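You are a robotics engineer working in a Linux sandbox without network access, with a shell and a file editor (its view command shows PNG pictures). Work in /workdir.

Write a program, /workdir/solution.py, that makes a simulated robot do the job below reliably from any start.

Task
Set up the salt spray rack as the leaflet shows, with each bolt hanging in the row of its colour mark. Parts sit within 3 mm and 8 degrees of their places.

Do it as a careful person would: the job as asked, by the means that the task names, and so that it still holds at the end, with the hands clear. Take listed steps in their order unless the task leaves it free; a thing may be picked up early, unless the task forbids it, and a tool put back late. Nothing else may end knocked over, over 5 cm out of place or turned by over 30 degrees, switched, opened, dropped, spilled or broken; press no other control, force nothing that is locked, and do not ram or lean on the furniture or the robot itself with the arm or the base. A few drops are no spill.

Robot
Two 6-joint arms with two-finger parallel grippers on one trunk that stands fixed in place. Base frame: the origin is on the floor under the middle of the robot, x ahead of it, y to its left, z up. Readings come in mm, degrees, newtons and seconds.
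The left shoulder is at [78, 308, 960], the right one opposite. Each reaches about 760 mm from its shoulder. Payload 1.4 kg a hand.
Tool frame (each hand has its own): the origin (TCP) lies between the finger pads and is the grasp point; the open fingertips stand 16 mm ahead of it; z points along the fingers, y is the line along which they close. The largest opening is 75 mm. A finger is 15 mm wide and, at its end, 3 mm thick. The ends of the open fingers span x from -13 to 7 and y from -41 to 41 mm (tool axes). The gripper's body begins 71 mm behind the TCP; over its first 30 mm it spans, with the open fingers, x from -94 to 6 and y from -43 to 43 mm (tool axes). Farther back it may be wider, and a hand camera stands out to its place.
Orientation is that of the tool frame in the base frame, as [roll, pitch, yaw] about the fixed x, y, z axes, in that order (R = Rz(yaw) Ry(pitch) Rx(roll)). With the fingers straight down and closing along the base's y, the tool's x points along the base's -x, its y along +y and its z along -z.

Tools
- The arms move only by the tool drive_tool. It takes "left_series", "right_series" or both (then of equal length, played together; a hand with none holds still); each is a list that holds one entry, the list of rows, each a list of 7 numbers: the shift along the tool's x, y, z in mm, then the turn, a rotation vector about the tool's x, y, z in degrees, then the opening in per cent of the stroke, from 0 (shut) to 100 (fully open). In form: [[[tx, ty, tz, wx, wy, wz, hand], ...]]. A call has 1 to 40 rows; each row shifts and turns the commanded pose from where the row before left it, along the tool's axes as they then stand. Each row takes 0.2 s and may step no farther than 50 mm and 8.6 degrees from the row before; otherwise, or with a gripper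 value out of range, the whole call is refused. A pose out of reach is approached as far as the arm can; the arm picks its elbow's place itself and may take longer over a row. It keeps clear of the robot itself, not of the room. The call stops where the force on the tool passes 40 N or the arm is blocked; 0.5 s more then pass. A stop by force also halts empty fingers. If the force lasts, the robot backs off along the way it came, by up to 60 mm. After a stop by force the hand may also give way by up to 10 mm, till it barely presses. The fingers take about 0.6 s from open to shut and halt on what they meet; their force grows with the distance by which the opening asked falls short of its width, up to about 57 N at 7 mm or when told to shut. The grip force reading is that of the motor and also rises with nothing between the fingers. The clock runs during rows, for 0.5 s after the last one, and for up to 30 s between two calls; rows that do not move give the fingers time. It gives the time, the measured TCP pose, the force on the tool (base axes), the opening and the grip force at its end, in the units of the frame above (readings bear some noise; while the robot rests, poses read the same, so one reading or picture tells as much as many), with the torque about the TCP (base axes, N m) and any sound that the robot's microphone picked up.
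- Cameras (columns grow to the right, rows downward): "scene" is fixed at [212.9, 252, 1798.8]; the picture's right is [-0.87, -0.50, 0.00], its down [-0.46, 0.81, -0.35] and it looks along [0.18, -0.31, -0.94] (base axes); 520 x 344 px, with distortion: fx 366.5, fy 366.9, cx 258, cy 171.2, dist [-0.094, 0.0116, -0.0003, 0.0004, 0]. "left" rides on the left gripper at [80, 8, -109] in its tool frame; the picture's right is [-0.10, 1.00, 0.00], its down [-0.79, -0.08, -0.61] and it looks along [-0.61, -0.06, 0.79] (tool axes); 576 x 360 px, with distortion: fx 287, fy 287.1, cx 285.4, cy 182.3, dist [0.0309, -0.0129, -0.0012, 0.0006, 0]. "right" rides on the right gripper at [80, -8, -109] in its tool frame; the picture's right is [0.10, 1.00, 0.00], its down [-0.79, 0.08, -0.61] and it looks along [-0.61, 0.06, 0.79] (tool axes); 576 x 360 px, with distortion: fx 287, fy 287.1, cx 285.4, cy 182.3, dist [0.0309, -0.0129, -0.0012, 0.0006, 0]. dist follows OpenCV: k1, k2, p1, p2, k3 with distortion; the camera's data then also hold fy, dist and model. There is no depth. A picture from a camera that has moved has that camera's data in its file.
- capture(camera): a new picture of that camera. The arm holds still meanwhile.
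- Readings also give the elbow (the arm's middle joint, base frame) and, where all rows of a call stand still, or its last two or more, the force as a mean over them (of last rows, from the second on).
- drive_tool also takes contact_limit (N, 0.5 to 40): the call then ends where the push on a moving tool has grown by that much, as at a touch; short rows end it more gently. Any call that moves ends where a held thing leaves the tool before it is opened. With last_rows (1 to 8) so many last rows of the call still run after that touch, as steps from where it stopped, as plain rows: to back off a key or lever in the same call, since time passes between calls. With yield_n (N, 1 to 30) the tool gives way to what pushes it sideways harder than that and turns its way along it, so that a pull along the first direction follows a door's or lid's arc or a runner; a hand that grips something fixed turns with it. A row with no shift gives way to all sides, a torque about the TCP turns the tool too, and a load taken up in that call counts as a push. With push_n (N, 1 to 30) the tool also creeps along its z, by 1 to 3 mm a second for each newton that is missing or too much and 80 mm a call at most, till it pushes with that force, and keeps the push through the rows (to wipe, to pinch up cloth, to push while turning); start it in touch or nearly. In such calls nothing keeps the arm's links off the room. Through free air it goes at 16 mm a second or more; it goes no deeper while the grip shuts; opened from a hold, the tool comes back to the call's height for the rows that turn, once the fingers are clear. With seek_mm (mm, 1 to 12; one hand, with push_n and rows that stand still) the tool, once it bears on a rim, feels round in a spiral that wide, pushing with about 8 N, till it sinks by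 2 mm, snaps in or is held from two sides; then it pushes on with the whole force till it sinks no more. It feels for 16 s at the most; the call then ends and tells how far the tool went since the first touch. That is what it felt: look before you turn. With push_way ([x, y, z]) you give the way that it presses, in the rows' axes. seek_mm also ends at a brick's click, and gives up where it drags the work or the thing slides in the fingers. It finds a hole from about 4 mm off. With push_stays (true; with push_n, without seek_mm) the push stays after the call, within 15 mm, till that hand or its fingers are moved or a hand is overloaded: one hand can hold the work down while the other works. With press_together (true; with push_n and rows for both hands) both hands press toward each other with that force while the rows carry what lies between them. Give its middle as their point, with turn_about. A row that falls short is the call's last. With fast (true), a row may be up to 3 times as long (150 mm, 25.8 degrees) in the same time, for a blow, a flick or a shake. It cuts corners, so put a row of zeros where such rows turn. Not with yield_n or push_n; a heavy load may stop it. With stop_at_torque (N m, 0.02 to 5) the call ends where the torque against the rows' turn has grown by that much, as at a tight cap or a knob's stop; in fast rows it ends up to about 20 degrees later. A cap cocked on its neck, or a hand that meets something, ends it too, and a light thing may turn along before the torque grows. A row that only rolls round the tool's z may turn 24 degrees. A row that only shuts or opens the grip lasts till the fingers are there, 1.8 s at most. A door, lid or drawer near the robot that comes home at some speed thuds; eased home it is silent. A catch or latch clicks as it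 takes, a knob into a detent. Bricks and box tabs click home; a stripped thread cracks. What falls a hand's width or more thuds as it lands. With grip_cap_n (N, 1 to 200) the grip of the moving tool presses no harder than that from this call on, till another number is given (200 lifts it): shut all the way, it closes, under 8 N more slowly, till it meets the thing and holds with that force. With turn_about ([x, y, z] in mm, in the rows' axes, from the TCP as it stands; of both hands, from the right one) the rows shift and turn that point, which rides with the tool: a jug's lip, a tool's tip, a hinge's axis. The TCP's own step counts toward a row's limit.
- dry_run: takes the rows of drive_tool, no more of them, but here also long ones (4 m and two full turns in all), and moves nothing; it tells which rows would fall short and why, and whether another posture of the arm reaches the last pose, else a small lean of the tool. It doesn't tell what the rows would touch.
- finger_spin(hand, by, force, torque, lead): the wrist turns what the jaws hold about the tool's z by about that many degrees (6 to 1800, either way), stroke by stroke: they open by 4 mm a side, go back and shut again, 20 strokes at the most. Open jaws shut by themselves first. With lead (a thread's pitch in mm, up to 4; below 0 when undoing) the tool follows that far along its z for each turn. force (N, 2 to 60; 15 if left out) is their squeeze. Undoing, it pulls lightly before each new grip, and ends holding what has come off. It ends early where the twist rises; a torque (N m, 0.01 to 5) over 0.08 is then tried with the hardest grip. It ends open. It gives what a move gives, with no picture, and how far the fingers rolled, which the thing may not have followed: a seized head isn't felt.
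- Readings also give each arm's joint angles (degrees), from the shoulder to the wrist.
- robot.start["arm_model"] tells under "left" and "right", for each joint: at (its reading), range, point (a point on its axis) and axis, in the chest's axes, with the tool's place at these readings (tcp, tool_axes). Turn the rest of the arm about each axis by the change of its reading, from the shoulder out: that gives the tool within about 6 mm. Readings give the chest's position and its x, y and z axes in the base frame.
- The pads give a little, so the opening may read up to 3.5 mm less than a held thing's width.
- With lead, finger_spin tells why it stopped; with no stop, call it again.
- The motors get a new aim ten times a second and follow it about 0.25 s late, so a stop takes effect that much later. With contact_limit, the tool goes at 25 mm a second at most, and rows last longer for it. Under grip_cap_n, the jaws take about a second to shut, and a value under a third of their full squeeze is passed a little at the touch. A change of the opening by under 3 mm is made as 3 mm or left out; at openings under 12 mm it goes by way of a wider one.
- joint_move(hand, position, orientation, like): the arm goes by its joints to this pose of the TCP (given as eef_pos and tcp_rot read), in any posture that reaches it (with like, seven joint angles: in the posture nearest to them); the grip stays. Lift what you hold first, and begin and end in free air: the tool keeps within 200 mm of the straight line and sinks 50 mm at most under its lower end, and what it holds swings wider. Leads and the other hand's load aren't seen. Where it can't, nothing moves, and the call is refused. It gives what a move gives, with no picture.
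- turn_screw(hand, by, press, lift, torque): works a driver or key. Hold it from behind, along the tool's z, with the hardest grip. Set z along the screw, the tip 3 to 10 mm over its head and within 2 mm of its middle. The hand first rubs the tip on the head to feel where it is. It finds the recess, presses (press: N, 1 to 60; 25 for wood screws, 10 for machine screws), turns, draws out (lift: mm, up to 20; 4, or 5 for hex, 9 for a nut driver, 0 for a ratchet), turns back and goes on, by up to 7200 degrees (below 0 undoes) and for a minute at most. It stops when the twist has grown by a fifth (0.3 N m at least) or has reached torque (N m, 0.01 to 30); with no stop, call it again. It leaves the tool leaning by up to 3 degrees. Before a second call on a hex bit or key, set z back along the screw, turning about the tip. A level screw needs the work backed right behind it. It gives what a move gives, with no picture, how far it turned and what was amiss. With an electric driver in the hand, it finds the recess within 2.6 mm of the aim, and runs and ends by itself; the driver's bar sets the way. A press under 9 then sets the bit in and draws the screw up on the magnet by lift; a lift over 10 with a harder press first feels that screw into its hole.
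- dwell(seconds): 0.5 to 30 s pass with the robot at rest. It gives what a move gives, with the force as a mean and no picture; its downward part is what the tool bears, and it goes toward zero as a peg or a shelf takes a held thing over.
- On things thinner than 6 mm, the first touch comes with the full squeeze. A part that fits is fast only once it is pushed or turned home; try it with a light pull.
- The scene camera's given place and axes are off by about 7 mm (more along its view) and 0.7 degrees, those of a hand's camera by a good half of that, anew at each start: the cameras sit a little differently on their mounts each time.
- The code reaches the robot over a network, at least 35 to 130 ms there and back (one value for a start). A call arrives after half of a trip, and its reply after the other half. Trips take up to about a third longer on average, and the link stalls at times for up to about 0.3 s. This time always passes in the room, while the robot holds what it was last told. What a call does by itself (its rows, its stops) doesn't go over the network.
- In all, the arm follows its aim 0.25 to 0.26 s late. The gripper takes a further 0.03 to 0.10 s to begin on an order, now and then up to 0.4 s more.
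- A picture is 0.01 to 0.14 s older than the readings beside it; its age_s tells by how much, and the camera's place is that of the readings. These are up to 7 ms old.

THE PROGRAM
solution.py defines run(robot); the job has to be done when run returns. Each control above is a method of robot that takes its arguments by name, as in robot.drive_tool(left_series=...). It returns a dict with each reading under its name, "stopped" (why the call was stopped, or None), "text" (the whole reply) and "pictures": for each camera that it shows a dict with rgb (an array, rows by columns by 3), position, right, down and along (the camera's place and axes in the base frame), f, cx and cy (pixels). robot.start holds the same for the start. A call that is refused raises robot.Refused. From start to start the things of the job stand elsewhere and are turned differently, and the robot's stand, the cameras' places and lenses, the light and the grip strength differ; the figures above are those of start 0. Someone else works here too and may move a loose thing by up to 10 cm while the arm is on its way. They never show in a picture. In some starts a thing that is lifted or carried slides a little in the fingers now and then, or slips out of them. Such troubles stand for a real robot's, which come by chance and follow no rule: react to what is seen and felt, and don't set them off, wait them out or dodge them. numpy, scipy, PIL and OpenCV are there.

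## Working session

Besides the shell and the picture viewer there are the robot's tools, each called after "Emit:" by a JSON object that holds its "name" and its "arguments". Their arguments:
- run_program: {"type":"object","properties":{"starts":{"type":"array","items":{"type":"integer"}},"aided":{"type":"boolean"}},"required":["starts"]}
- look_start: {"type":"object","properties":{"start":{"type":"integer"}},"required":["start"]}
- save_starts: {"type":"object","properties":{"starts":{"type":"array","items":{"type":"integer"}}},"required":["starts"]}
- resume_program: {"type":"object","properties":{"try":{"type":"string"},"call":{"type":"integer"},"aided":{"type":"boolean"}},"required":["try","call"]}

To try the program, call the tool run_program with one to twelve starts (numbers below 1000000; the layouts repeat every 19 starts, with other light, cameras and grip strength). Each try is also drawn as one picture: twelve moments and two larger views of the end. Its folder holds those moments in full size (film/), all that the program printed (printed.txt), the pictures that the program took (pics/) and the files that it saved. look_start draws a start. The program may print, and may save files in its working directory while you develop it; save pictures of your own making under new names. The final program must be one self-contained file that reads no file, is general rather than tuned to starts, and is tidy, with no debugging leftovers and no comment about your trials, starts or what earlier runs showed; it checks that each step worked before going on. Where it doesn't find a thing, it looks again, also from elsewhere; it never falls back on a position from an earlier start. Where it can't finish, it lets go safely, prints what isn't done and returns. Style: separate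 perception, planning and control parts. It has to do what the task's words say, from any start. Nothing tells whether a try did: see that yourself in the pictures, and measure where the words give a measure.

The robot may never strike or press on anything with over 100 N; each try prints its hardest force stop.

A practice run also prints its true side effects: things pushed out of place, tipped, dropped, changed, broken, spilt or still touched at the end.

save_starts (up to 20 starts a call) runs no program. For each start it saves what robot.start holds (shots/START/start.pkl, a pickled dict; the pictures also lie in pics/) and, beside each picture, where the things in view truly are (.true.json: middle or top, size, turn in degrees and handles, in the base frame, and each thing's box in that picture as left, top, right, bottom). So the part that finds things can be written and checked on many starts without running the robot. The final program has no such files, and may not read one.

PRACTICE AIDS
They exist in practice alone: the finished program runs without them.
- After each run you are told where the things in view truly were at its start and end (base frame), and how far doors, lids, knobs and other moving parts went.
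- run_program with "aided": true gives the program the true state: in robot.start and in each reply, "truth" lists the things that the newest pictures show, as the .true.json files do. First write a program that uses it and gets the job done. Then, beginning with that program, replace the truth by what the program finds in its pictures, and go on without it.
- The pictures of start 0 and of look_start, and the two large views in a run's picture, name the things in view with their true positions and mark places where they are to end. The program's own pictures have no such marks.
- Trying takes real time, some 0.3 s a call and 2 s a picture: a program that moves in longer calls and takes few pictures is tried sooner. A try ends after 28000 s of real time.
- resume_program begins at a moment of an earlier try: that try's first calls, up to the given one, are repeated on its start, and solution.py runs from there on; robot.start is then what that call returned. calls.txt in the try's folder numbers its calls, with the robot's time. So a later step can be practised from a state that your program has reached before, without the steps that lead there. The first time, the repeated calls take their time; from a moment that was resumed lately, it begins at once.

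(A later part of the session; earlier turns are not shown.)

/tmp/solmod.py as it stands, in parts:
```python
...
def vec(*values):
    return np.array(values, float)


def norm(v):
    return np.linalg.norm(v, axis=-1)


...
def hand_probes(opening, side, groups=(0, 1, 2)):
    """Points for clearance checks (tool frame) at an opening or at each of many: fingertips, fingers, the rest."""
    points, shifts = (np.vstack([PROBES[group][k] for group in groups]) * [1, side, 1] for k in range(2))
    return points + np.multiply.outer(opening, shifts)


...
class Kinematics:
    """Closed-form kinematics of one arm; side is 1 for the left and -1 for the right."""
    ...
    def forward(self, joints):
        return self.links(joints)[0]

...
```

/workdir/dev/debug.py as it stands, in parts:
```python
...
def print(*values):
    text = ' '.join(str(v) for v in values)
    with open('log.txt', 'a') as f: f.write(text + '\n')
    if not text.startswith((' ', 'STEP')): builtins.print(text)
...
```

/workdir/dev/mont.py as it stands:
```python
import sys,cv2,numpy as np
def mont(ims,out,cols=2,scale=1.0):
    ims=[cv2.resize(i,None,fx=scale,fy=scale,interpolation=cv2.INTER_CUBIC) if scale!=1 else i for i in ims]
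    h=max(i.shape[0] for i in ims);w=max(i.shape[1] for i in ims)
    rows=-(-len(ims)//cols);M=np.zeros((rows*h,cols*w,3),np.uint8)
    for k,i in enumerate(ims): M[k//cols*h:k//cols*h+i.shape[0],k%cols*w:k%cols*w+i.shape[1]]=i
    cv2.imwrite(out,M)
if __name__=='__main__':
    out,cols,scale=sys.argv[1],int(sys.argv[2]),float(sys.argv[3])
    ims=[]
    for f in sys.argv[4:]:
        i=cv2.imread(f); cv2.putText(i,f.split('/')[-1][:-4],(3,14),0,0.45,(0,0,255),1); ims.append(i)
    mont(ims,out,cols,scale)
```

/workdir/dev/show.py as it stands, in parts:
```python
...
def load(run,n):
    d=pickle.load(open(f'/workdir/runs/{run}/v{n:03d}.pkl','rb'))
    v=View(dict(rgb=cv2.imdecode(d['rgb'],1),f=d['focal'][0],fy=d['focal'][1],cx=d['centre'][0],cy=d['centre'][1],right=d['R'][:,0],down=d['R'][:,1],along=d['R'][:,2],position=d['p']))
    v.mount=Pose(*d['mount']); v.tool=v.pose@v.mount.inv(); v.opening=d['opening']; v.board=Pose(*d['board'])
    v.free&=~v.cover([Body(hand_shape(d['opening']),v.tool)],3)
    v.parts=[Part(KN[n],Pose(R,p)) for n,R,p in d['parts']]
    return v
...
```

```bash
cd /workdir/dev && cat lib.py | head -30; cat > z1.py <<'E'
from lib import *
import glob,pickle
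np.set_printoptions(precision=0,suppress=True,linewidth=170)
rows=[]
for f in sorted(glob.glob('../runs/01[3-7]*/traces.pkl')):
    T=pickle.load(open(f,'rb'))
    for i,(name,path,joints,driven,free,op,order) in enumerate(T):
        k=Kinematics(1 if name=='left' else -1)
        a,b=k.forward(path[-1]),k.forward(joints)
        miss=norm(a.p-b.p)
        cam=b(vec(80,8*k.side,-109))
        pts=b(hand_probes(op,k.side))
        r=norm((pts-k.foot)[:,:2]); j=r.argmin()
        rows.append((r[j],miss,f,i,name,b.p,cam,pts[j],joints))
        if miss>22: print(f.split('/')[2],i,name,'miss',round(miss),'at',b.p,'cam',cam,'nearest',pts[j],round(r[j]),joints)
print()
rows.sort(key=lambda r:r[0])
for r in rows[:400:6]: print(round(r[0]),round(r[1]),r[2].split('/')[2],r[3],r[4],r[5],r[6],r[7])
E
python3 z1.py | cut -c1-200
```

```text
import glob,pickle,sys,os
SRC=''.join(open(f).read() for f in sorted(glob.glob('/workdir/src/*.py')))
open('/tmp/solmod.py','w').write(SRC); sys.path.insert(0,'/tmp')
from solmod import *
from mont import mont
np.set_printoptions(precision=2,suppress=True,linewidth=170)
def rpy(a): return Rotation.from_euler('xyz',a,degrees=True).as_matrix()
def overlay(v,P,sc=1,col=(0,0,255),im=None):
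    if im is None: im=cv2.resize(v.rgb[...,::-1],None,fx=sc,fy=sc,interpolation=cv2.INTER_CUBIC)
    uv=v.project(P)
    for u in uv[v.lookup(v.free,uv)]: cv2.circle(im,tuple(np.round((u+.5)*sc-.5).astype(int)),0 if sc<2 else 1,col,-1)
    return im
def flip(im): return np.ascontiguousarray(im[::-1,::-1])
013_start3 31 right miss 23 at [ 428. -162.  800.] cam [ 449. -163.  934.] nearest [ 383. -145.  859.] 359 [ 38.  55.  79.  64. 119. -66.]
013_start3 62 right miss 26 at [ 426. -167.  800.] cam [ 356. -170.  916.] nearest [ 330. -184.  931.] 294 [19. 50. 76. 60. 91. 18.]
013_start3 91 right miss 24 at [ 424. -165.  803.] cam [ 352. -170.  917.] nearest [ 326. -184.  932.] 290 [19. 48. 79. 58. 91. 17.]
013_start3 92 right miss 28 at [ 424. -166.  803.] cam [ 352. -170.  917.] nearest [ 326. -184.  931.] 290 [19. 48. 78. 58. 91. 17.]
013_start3 129 right miss 24 at [ 422. -165.  800.] cam [ 350. -172.  915.] nearest [ 325. -186.  930.] 288 [19. 48. 79. 57. 91. 17.]
013_start3 130 right miss 28 at [ 422. -165.  800.] cam [ 350. -171.  915.] nearest [ 324. -186.  929.] 288 [19. 48. 80. 57. 90. 17.]
013_start7 125 right miss 43 at [392.  75. 896.] cam [ 373.   75. 1031.] nearest [418. -63. 928.] 429 [34. 47. 69. 58. 58. 95.]
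013_start7 126 right miss 48 at [391.  76. 896.] cam [ 372.   74. 1030.] nearest [418. -62. 926.] 430 [34. 47. 70. 57. 57. 95.]
013_start7 127 right miss 51 at [391.  77. 896.] cam [ 372.   74. 1030.] nearest [418. -61. 925.] 431 [34. 47. 70. 56. 57. 95.]
013_start7 128 right miss 55 at [391.  79. 896.] cam [ 371.   75. 1030.] nearest [418. -60. 923.] 431 [34. 47. 70. 55. 57. 95.]
013_start7 133 right miss 22 at [ 378. -311.  841.] cam [ 355. -294.  973.] nearest [ 332. -285.  995.] 273 [-16.  39.  94.  65.  72.  41.]
013_start7 134 right miss 26 at [ 378. -311.  841.] cam [ 355. -294.  973.] nearest [ 332. -285.  995.] 273 [-16.  39.  94.  65.  72.  41.]
013_start7 135 right miss 30 at [ 378. -311.  841.] cam [ 355. -294.  973.] nearest [ 332. -285.  995.] 273 [-17.  39.  94.  65.  72.  41.]
013_start7 136 right miss 34 at [ 378. -311.  841.] cam [ 354. -295.  973.] nearest [ 332. -286.  995.] 273 [-17.  39.  94.  65.  71.  41.]
013_start7 141 right miss 22 at [ 379. -248.  843.] cam [ 374. -275.  976.] nearest [ 352. -285.  998.] 292 [ 22.  43.  86.  71. 105. -36.]
013_start7 142 right miss 26 at [ 379. -248.  842.] cam [ 374. -275.  975.] nearest [ 352. -285.  997.] 292 [ 22.  43.  86.  71. 105. -36.]
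013_start7 143 right miss 30 at [ 379. -248.  842.] cam [ 374. -274.  975.] nearest [ 352. -284.  997.] 292 [ 22.  43.  87.  70. 106. -36.]
013_start7 144 right miss 34 at [ 379. -248.  842.] cam [ 374. -273.  975.] nearest [ 352. -283.  997.] 293 [ 22.  43.  87.  70. 106. -36.]
013_start7 149 right miss 23 at [ 377. -189.  842.] cam [ 348. -186.  975.] nearest [ 324. -189.  996.] 286 [ 7. 45. 82. 72. 74. 34.]
013_start7 150 right miss 26 at [ 377. -189.  842.] cam [ 348. -186.  974.] nearest [ 324. -189.  996.] 286 [ 7. 45. 82. 72. 74. 34.]
013_start7 151 right miss 30 at [ 377. -189.  841.] cam [ 348. -187.  974.] nearest [ 324. -190.  996.] 286 [ 7. 45. 82. 72. 74. 34.]
013_start7 152 right miss 34 at [ 377. -189.  841.] cam [ 348. -187.  973.] nearest [ 324. -190.  995.] 286 [ 7. 45. 83. 72. 74. 34.]
013_start7 157 right miss 23 at [ 443. -187.  843.] cam [ 419. -174.  975.] nearest [ 414. -229.  899.] 361 [ 1. 47. 79. 65. 66. 59.]
013_start7 158 right miss 26 at [ 442. -188.  842.] cam [ 419. -175.  975.] nearest [ 413. -229.  898.] 360 [ 1. 47. 79. 65. 65. 59.]
013_start7 159 right miss 30 at [ 442. -188.  842.] cam [ 419. -175.  975.] nearest [ 413. -230.  898.] 360 [ 1. 47. 79. 65. 65. 59.]
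013_start7 160 right miss 34 at [ 442. -188.  842.] cam [ 419. -175.  974.] nearest [ 413. -230.  897.] 360 [ 1. 47. 79. 65. 65. 59.]
014_start105 65 right miss 39 at [ 272. -300.  907.] cam [ 153. -307.  972.] nearest [ 124. -293.  971.] 64 [  2. -26. 142.  39.  92.   0.]
015_start110 105 left miss 23 at [399.  41. 915.] cam [338. 153. 961.] nearest [312. 171. 955.] 283 [ 35.  15. 106.  26.  79. -22.]
015_start110 106 left miss 27 at [401.  42. 915.] cam [339. 154. 959.] nearest [313. 172. 952.] 283 [ 35.  15. 107.  25.  79. -22.]
015_start110 107 left miss 26 at [400.  44. 915.] cam [340. 157. 959.] nearest [314. 175. 953.] 283 [ 34.  15. 107.  25.  78. -22.]
015_start110 108 left miss 30 at [400.  42. 915.] cam [340. 156. 956.] nearest [313. 174. 950.] 283 [ 35.  14. 108.  24.  78. -22.]
015_start110 109 left miss 24 at [397.  48. 913.] cam [338. 160. 961.] nearest [312. 178. 955.] 279 [ 34.  15. 106.  28.  78. -22.]
015_start110 110 left miss 31 at [399.  43. 914.] cam [340. 157. 958.] nearest [314. 175. 952.] 283 [ 35.  15. 107.  25.  78. -22.]
015_start110 111 left miss 22 at [392.  50. 913.] cam [333. 162. 962.] nearest [307. 180. 957.] 274 [ 34.  15. 106.  29.  78. -22.]
015_start110 112 left miss 29 at [396.  48. 914.] cam [337. 161. 959.] nearest [310. 179. 954.] 278 [ 34.  15. 107.  26.  78. -22.]
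015_start110 113 left miss 27 at [394.  49. 915.] cam [335. 165. 952.] nearest [308. 182. 944.] 275 [ 33.  12. 112.  21.  76. -22.]
015_start110 114 left miss 28 at [393.  48. 913.] cam [333. 164. 949.] nearest [307. 182. 941.] 274 [ 34.  11. 113.  20.  76. -22.]
015_start110 115 left miss 33 at [394.  47. 913.] cam [333. 163. 948.] nearest [307. 181. 940.] 274 [ 34.  11. 113.  19.  76. -22.]
015_start110 116 left miss 27 at [394.  50. 914.] cam [335. 166. 952.] nearest [308. 184. 944.] 274 [ 33.  12. 112.  21.  76. -23.]
015_start110 117 left miss 30 at [394.  49. 915.] cam [335. 165. 951.] nearest [308. 183. 943.] 275 [ 33.  11. 112.  20.  76. -23.]
015_start110 118 left miss 28 at [391.  53. 914.] cam [331. 168. 952.] nearest [304. 185. 945.] 270 [ 33.  11. 112.  21.  76. -22.]
015_start110 119 left miss 31 at [392.  51. 915.] cam [331. 166. 950.] nearest [305. 184. 942.] 271 [ 33.  11. 113.  20.  76. -22.]
015_start110 120 left miss 27 at [388.  50. 914.] cam [329. 166. 954.] nearest [302. 184. 947.] 269 [ 34.  11. 112.  22.  76. -22.]
015_start110 121 left miss 31 at [389.  49. 914.] cam [329. 165. 951.] nearest [303. 182. 944.] 270 [ 34.  11. 113.  20.  76. -22.]
015_start110 122 left miss 27 at [389.  50. 914.] cam [331. 166. 953.] nearest [304. 184. 946.] 270 [ 34.  12. 112.  22.  75. -22.]
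015_start110 123 left miss 30 at [390.  51. 914.] cam [331. 166. 951.] nearest [304. 184. 944.] 270 [ 33.  11. 112.  21.  75. -22.]
015_start110 124 left miss 26 at [386.  53. 914.] cam [325. 168. 953.] nearest [299. 185. 946.] 265 [ 34.  11. 113.  22.  76. -21.]
015_start110 125 left miss 30 at [389.  53. 914.] cam [327. 167. 951.] nearest [300. 185. 944.] 267 [ 34.  11. 113.  21.  76. -21.]
015_start110 126 left miss 27 at [390.  49. 914.] cam [331. 164. 955.] nearest [304. 181. 948.] 271 [ 34.  12. 111.  23.  77. -22.]
015_start110 127 left miss 30 at [392.  49. 914.] cam [332. 164. 952.] nearest [306. 182. 945.] 273 [ 34.  12. 112.  21.  76. -22.]
015_start110 128 left miss 28 at [391.  53. 914.] cam [332. 168. 954.] nearest [306. 185. 947.] 271 [ 33.  12. 111.  23.  76. -22.]
015_start110 129 left miss 31 at [391.  52. 914.] cam [331. 167. 953.] nearest [305. 185. 945.] 271 [ 33.  11. 112.  22.  76. -22.]
015_start110 130 left miss 27 at [386.  50. 914.] cam [326. 164. 956.] nearest [299. 182. 949.] 267 [ 34.  12. 111.  24.  77. -21.]
015_start110 131 left miss 30 at [387.  49. 914.] cam [327. 164. 954.] nearest [300. 181. 947.] 268 [ 34.  11. 112.  22.  76. -21.]
015_start110 132 left miss 25 at [389.  50. 914.] cam [331. 165. 955.] nearest [305. 183. 949.] 271 [ 34.  12. 110.  24.  76. -22.]
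015_start110 133 left miss 30 at [391.  48. 914.] cam [332. 164. 953.] nearest [306. 182. 947.] 273 [ 34.  12. 111.  22.  76. -22.]
015_start110 134 left miss 26 at [389.  55. 914.] cam [330. 169. 955.] nearest [304. 187. 949.] 268 [ 33.  12. 111.  23.  76. -23.]
015_start110 135 left miss 31 at [392.  53. 914.] cam [332. 168. 953.] nearest [306. 186. 946.] 271 [ 33.  11. 112.  22.  76. -23.]
015_start110 136 left miss 26 at [389.  49. 914.] cam [329. 164. 955.] nearest [303. 181. 948.] 270 [ 34.  12. 111.  23.  77. -22.]
015_start110 137 left miss 30 at [391.  47. 914.] cam [331. 162. 954.] nearest [304. 180. 946.] 272 [ 34.  12. 111.  22.  77. -22.]
015_start110 156 left miss 26 at [400.  43. 915.] cam [342. 155. 964.] nearest [316. 174. 959.] 285 [ 35.  17. 103.  29.  78. -22.]
015_start110 157 left miss 24 at [398.  44. 915.] cam [341. 158. 961.] nearest [315. 177. 955.] 283 [ 34.  16. 105.  27.  77. -23.]
015_start110 158 left miss 29 at [400.  43. 915.] cam [342. 158. 959.] nearest [316. 176. 953.] 284 [ 34.  15. 106.  26.  77. -23.]
015_start110 159 left miss 25 at [399.  47. 915.] cam [340. 161. 959.] nearest [313. 179. 953.] 281 [ 34.  15. 107.  26.  76. -22.]
015_start110 160 left miss 31 at [400.  43. 916.] cam [341. 158. 957.] nearest [315. 176. 951.] 283 [ 34.  15. 107.  25.  76. -22.]
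015_start110 161 left miss 25 at [395.  48. 914.] cam [337. 162. 961.] nearest [311. 180. 956.] 278 [ 34.  15. 106.  28.  77. -23.]
015_start110 162 left miss 31 at [398.  46. 915.] cam [340. 160. 959.] nearest [313. 178. 953.] 281 [ 34.  15. 107.  26.  77. -23.]
015_start110 163 left miss 23 at [390.  52. 913.] cam [333. 164. 963.] nearest [307. 182. 959.] 273 [ 34.  15. 106.  30.  77. -22.]
015_start110 164 left miss 27 at [390.  50. 913.] cam [333. 164. 960.] nearest [306. 182. 956.] 273 [ 34.  14. 107.  28.  77. -22.]
015_start110 165 left miss 26 at [397.  46. 915.] cam [341. 162. 955.] nearest [314. 180. 949.] 281 [ 33.  14. 108.  25.  75. -23.]
015_start110 166 left miss 30 at [398.  46. 915.] cam [340. 162. 954.] nearest [314. 180. 948.] 281 [ 33.  14. 109.  24.  75. -23.]
015_start110 167 left miss 23 at [390.  55. 913.] cam [333. 170. 957.] nearest [306. 188. 952.] 270 [ 33.  13. 109.  26.  75. -23.]
015_start110 168 left miss 27 at [391.  54. 913.] cam [333. 169. 955.] nearest [307. 187. 949.] 271 [ 33.  13. 110.  25.  75. -23.]
015_start110 169 left miss 27 at [397.  48. 915.] cam [339. 165. 950.] nearest [313. 183. 943.] 279 [ 33.  12. 111.  21.  74. -23.]
015_start110 170 left miss 30 at [396.  46. 915.] cam [338. 164. 949.] nearest [312. 182. 941.] 278 [ 33.  12. 112.  20.  74. -23.]
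015_start110 171 left miss 24 at [392.  52. 914.] cam [335. 170. 948.] nearest [309. 189. 941.] 273 [ 32.  11. 113.  20.  73. -23.]
015_start110 172 left miss 31 at [397.  49. 915.] cam [339. 167. 945.] nearest [313. 185. 936.] 278 [ 32.  11. 114.  17.  73. -23.]
015_start110 173 left miss 25 at [395.  50. 915.] cam [339. 168. 950.] nearest [313. 186. 942.] 278 [ 33.  12. 112.  21.  73. -24.]
015_start110 174 left miss 29 at [398.  49. 915.] cam [341. 168. 948.] nearest [315. 186. 940.] 279 [ 32.  12. 112.  19.  73. -24.]
015_start110 175 left miss 23 at [401.  42. 915.] cam [346. 161. 950.] nearest [320. 179. 942.] 287 [ 33.  14. 109.  22.  73. -24.]
015_start110 176 left miss 28 at [403.  41. 915.] cam [347. 159. 948.] nearest [321. 177. 940.] 289 [ 33.  14. 110.  20.  73. -23.]
015_start110 177 left miss 23 at [401.  45. 914.] cam [347. 164. 949.] nearest [321. 182. 942.] 286 [ 32.  14. 109.  22.  72. -24.]
015_start110 178 left miss 28 at [403.  43. 915.] cam [348. 162. 947.] nearest [323. 181. 939.] 288 [ 32.  14. 110.  20.  72. -24.]
015_start110 180 left miss 28 at [400.  42. 915.] cam [344. 160. 949.] nearest [318. 179. 941.] 285 [ 33.  13. 110.  20.  73. -23.]
015_start110 181 left miss 23 at [402.  43. 914.] cam [347. 162. 950.] nearest [321. 180. 942.] 287 [ 33.  14. 109.  22.  72. -24.]
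015_start110 182 left miss 27 at [403.  42. 915.] cam [347. 161. 947.] nearest [322. 179. 939.] 288 [ 32.  14. 110.  20.  72. -23.]
015_start110 183 left miss 22 at [399.  50. 914.] cam [344. 168. 950.] nearest [318. 187. 943.] 282 [ 32.  13. 110.  22.  73. -24.]
015_start110 184 left miss 28 at [401.  46. 915.] cam [345. 165. 949.] nearest [320. 183. 941.] 285 [ 32.  13. 110.  21.  73. -24.]
015_start110 185 left miss 24 at [399.  42. 915.] cam [343. 160. 950.] nearest [317. 179. 942.] 284 [ 33.  14. 110.  21.  73. -23.]
015_start110 186 left miss 28 at [400.  42. 915.] cam [344. 160. 949.] nearest [318. 179. 940.] 285 [ 33.  13. 110.  20.  73. -23.]
016_start102 337 left miss 153 at [218. 293. 919.] cam [ 118.  271. 1008.] nearest [  86.  275. 1013.] 36 [ -0. -28. 138.  57.  92.  18.]
016_start110 174 right miss 80 at [ 153. -211.  920.] cam [ 114. -287. 1025.] nearest [  88. -305. 1035.] 29 [ 51. -25. 137.  65.  92. -11.]
016_start110 175 right miss 100 at [ 158. -211.  917.] cam [ 119. -286. 1022.] nearest [  92. -303. 1032.] 33 [ 48. -24. 137.  63.  92. -12.]
016_start110 176 right miss 99 at [ 159. -209.  916.] cam [ 118. -283. 1021.] nearest [  91. -299. 1031.] 31 [ 48. -23. 137.  63.  92. -10.]
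016_start110 177 right miss 94 at [ 161. -204.  916.] cam [ 118. -278. 1020.] nearest [  90. -293. 1030.] 31 [ 47. -22. 137.  62.  91.  -9.]
016_start110 178 right miss 104 at [ 161. -203.  916.] cam [ 118. -278. 1019.] nearest [  91. -294. 1029.] 32 [ 47. -22. 137.  62.  90.  -9.]
016_start110 179 right miss 121 at [ 162. -202.  916.] cam [ 119. -278. 1019.] nearest [  92. -294. 1029.] 33 [ 47. -22. 137.  62.  90. -10.]
016_start110 180 right miss 177 at [ 168. -236.  955.] cam [ 168. -324. 1058.] nearest [ 116. -242. 1016.] 80 [ 41. -30. 131.  75.  87. -44.]
016_start110 181 right miss 142 at [ 153. -202.  923.] cam [ 118. -283. 1025.] nearest [  92. -301. 1035.] 32 [ 50. -25. 136.  64.  89. -12.]
016_start110 182 right miss 173 at [ 151. -221.  939.] cam [ 140. -309. 1042.] nearest [ 124. -313. 1071.] 65 [ 48. -30. 135.  71.  88. -29.]
016_start110 183 right miss 150 at [ 148. -201.  914.] cam [ 122. -286. 1016.] nearest [  98. -306. 1026.] 39 [ 52. -25. 139.  62.  89. -16.]
016_start110 184 right miss 175 at [ 151. -224.  923.] cam [ 143. -311. 1026.] nearest [ 128. -316. 1055.] 69 [ 49. -30. 139.  67.  89. -31.]
016_start110 185 right miss 76 at [ 207. -262.  998.] cam [ 264. -324. 1103.] nearest [ 130. -249. 1061.] 87 [  28.  -29.  122.   87.   88. -100.]
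017_start102 140 right miss 32 at [ 206. -314.  824.] cam [ 145. -317.  945.] nearest [ 121. -302.  961.] 61 [ -4.   5. 141.  44.  91.  -1.]
017_start102 141 right miss 50 at [ 207. -314.  838.] cam [ 146. -317.  959.] nearest [ 122. -302.  975.] 62 [ -4.   3. 139.  48.  91.  -1.]
017_start102 142 right miss 66 at [ 207. -314.  850.] cam [ 147. -317.  971.] nearest [ 123. -302.  987.] 63 [ -4.   1. 138.  51.  91.  -1.]
017_start102 143 right miss 79 at [ 206. -313.  858.] cam [ 146. -318.  979.] nearest [ 122. -302.  995.] 62 [ -4.  -0. 137.  53.  91.  -1.]
017_start102 144 right miss 90 at [ 205. -313.  865.] cam [ 145. -317.  987.] nearest [ 121. -302. 1003.] 61 [ -4.  -1. 136.  55.  91.  -1.]
017_start102 145 right miss 98 at [ 204. -313.  869.] cam [ 144. -317.  990.] nearest [ 121. -302. 1007.] 61 [ -4.  -2. 136.  56.  91.  -1.]
017_start102 146 right miss 98 at [ 233. -313. 1002.] cam [ 170. -317. 1122.] nearest [ 146. -302. 1137.] 86 [ -3.  -4. 106.  87.  91.  -1.]
017_start102 149 right miss 57 at [ 169. -297.  934.] cam [  82. -273. 1035.] nearest [  69. -284. 1025.] 18 [  1. -32. 137.  70.  94.  18.]
017_start102 152 right miss 42 at [ 208. -328.  871.] cam [ 124. -349.  975.] nearest [  96. -337.  987.] 52 [-11. -14. 142.  50.  85. -15.]
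017_start102 153 right miss 42 at [ 208. -328.  870.] cam [ 124. -349.  974.] nearest [  96. -338.  986.] 52 [-12. -14. 142.  50.  85. -15.]
017_start102 154 right miss 42 at [ 208. -328.  870.] cam [ 124. -349.  974.] nearest [  96. -337.  986.] 52 [-11. -14. 142.  50.  85. -15.]
017_start102 155 right miss 57 at [ 208. -328.  870.] cam [ 124. -349.  974.] nearest [  96. -337.  986.] 52 [-11. -14. 142.  50.  85. -15.]
017_start102 156 right miss 79 at [ 208. -328.  870.] cam [ 124. -349.  974.] nearest [  96. -337.  986.] 52 [-11. -14. 142.  50.  85. -15.]
017_start102 157 right miss 96 at [ 204. -326.  884.] cam [ 120. -348.  987.] nearest [  91. -337.  999.] 48 [-11. -17. 141.  54.  85. -15.]
017_start102 158 right miss 114 at [ 201. -324.  898.] cam [ 117. -347. 1001.] nearest [  88. -336. 1013.] 46 [-11. -19. 139.  58.  85. -15.]
017_start102 159 right miss 125 at [ 201. -321.  904.] cam [ 116. -344. 1007.] nearest [  88. -333. 1018.] 43 [-10. -20. 138.  60.  84. -14.]
017_start102 160 right miss 134 at [ 201. -317.  909.] cam [ 117. -340. 1012.] nearest [  88. -329. 1024.] 41 [ -9. -20. 137.  61.  85. -13.]
017_start102 161 right miss 253 at [ 204. -347. 1020.] cam [ 119. -384. 1119.] nearest [  89. -377. 1130.] 82 [-20. -18. 110.  87.  80. -30.]
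017_start102 162 right miss 38 at [ 204. -347. 1020.] cam [ 119. -385. 1119.] nearest [  89. -377. 1130.] 83 [-20. -18. 110.  87.  80. -30.]

18 57 017_start102 149 right [ 169. -297.  934.] [  82. -273. 1035.] [  69. -284. 1025.]
33 100 016_start110 175 right [ 158. -211.  917.] [ 119. -286. 1022.] [  92. -303. 1032.]
41 134 017_start102 160 right [ 201. -317.  909.] [ 117. -340. 1012.] [  88. -329. 1024.]
48 1 017_start102 51 left [220. 303. 986.] [ 136.  299. 1092.] [ 107.  308. 1103.]
52 42 017_start102 153 right [ 208. -328.  870.] [ 124. -349.  974.] [  96. -338.  986.]
57 7 013_start7 228 right [ 203. -313.  804.] [ 141. -321.  924.] [ 117. -307.  940.]
60 2 016_start110 202 right [ 215. -316.  793.] [ 145. -321.  909.] [ 119. -306.  924.]
61 10 017_start102 139 right [ 206. -314.  824.] [ 145. -317.  945.] [ 121. -302.  961.]
63 1 015_start103 11 right [ 228. -382.  948.] [ 132. -362. 1041.] [ 108. -341. 1048.]
64 3 015_start97 182 right [ 244. -321.  838.] [ 155. -287.  934.] [ 123. -288.  942.]
66 2 016_start102 127 right [ 279. -335.  904.] [ 152. -330.  951.] [ 125. -313.  946.]
70 2 015_start97 183 right [ 251. -325.  824.] [ 162. -292.  921.] [ 130. -294.  929.]
72 1 015_start97 184 right [ 252. -326.  804.] [ 164. -293.  901.] [ 132. -295.  910.]
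73 4 015_start113 117 right [ 229. -227.  844.] [ 137. -232.  944.] [ 109. -245.  953.]
74 2 015_start103 94 right [ 258. -343.  826.] [ 166. -303.  917.] [ 134. -302.  924.]
75 2 016_start97 138 right [ 243. -383.  841.] [ 157. -340.  936.] [ 125. -338.  944.]
77 2 015_start113 142 right [ 253. -336.  806.] [ 160. -342.  905.] [ 132. -327.  914.]
78 1 016_start113 105 right [ 235. -225.  822.] [ 144. -231.  922.] [ 115. -244.  931.]
80 2 015_start97 211 right [ 243. -386.  824.] [ 158. -346.  922.] [ 127. -344.  931.]
82 253 017_start102 161 right [ 204. -347. 1020.] [ 119. -384. 1119.] [  89. -377. 1130.]
84 2 016_start102 53 left [272. 312. 853.] [172. 319. 944.] [143. 304. 951.]
85 2 016_start110 52 left [273. 260. 858.] [175. 293. 946.] [144. 287. 951.]
86 2 016_start102 45 left [273. 363. 838.] [168. 342. 920.] [144. 320. 925.]
87 1 015_start110 53 left [275. 264. 840.] [178. 295. 929.] [146. 289. 935.]
89 1 015_start110 46 left [280. 315. 845.] [177. 321. 933.] [148. 307. 938.]
90 2 015_start110 54 left [278. 261. 818.] [180. 293. 906.] [149. 286. 912.]
91 1 016_start102 47 left [278. 364. 844.] [173. 343. 926.] [149. 321. 930.]
93 1 016_start110 186 right [ 201. -287.  919.] [ 179. -412.  965.] [ 152. -315.  969.]
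93 1 013_start7 37 left [281. 366. 845.] [175. 344. 927.] [151. 322. 931.]
97 3 016_start102 132 left [237. 370. 944.] [ 147.  389. 1044.] [ 118.  378. 1053.]
100 2 016_start102 146 right [  94. -441.  937.] [ -27. -463.  994.] [  68. -400.  996.]
101 4 017_start102 147 right [ 202. -299.  925.] [ 176. -269. 1054.] [ 153. -259. 1075.]
102 2 014_start101 184 right [ 237. -310.  758.] [ 185. -312.  883.] [ 162. -310.  901.]
104 2 017_start102 61 right [ 115. -441.  907.] [  25. -467. 1005.] [  86. -401. 1005.]
106 2 015_start103 156 right [ 231. -457.  838.] [ 145. -409.  932.] [ 129. -381.  938.]
107 3 013_start7 43 left [276. 313. 854.] [194. 321. 961.] [167. 306. 973.]
108 2 013_start11 176 right [ 291. -267.  837.] [ 199. -297.  932.] [ 168. -290.  939.]
109 1 015_start103 158 right [ 233. -458.  833.] [ 148. -410.  927.] [ 132. -382.  934.]
110 1 016_start102 316 right [ 115. -449.  929.] [  -9. -470.  979.] [  72. -409.  977.]
111 2 014_start108 142 right [ 289. -318.  802.] [ 199. -273.  892.] [ 167. -271.  899.]
112 1 016_start102 216 right [ 191. -158.  826.] [ 134. -182.  946.] [ 113. -202.  962.]
112 2 013_start7 52 left [277. 258. 855.] [200. 287. 962.] [170. 280. 974.]
113 1 016_start110 5 left [308. 270. 907.] [199. 336. 952.] [167. 338. 947.]
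114 0 016_start102 312 right [ 239. -386.  937.] [ 145. -409. 1032.] [ 115. -400. 1039.]
115 5 015_start112 10 right [ 305. -344.  894.] [ 195. -359.  971.] [ 164. -347.  973.]
116 1 015_start110 67 left [279. 204. 818.] [200. 258. 914.] [169. 260. 923.]
117 0 013_start7 53 left [280. 258. 838.] [204. 287. 946.] [175. 280. 959.]
118 2 014_start99 205 right [ 294. -239.  816.] [ 205. -275.  912.] [ 174. -269.  919.]
119 2 013_start7 55 left [283. 257. 843.] [206. 286. 951.] [177. 279. 964.]
120 4 013_start14 11 right [ 313. -345.  898.] [ 200. -359.  971.] [ 170. -347.  973.]
122 0 015_start110 36 left [277. 149. 821.] [201. 236. 892.] [170. 247. 892.]
125 2 016_start102 348 right [ 211. -200.  921.] [ 104. -135.  973.] [ 139. -203. 1002.]
125 1 016_start110 192 right [ 193. -135.  845.] [ 117. -160.  954.] [  93. -179.  966.]
126 3 015_start97 57 left [320. 213. 841.] [208. 246. 910.] [182. 266. 910.]
127 3 013_start7 62 left [277. 204. 858.] [209. 253. 964.] [179. 254. 976.]
128 2 013_start7 63 left [278. 206. 837.] [211. 255. 944.] [180. 256. 957.]
129 0 016_start110 94 right [ 263. -175.  834.] [ 215. -262.  925.] [ 187. -278.  932.]
130 2 015_start113 72 left [326. 209. 817.] [211. 246. 878.] [186. 266. 876.]
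131 2 015_start110 200 right [ 267. -178.  816.] [ 171. -184.  912.] [ 142. -197.  919.]
134 4 013_start0 147 right [ 292. -358.  800.] [ 214. -351.  910.] [ 189. -333.  922.]
135 2 017_start102 3 left [238. 156. 922.] [126. 158. 999.] [  96.  170. 1001.]
135 3 015_start103 44 left [316. 212. 852.] [217. 251. 935.] [189. 259. 940.]
136 2 016_start99 136 right [ 326. -224.  852.] [ 223. -267.  929.] [ 191. -263.  932.]
137 2 017_start102 29 left [286. 312. 879.] [193. 387. 943.] [161. 392. 943.]
137 3 014_start99 193 right [ 283. -390.  824.] [ 190. -406.  921.] [ 160. -394.  930.]
139 0 016_start110 188 right [ 210. -155.  911.] [ 169. -177. 1039.] [ 152. -197. 1058.]
140 2 014_start108 96 right [ 338. -314.  826.] [ 224. -354.  887.] [ 191. -348.  886.]
```

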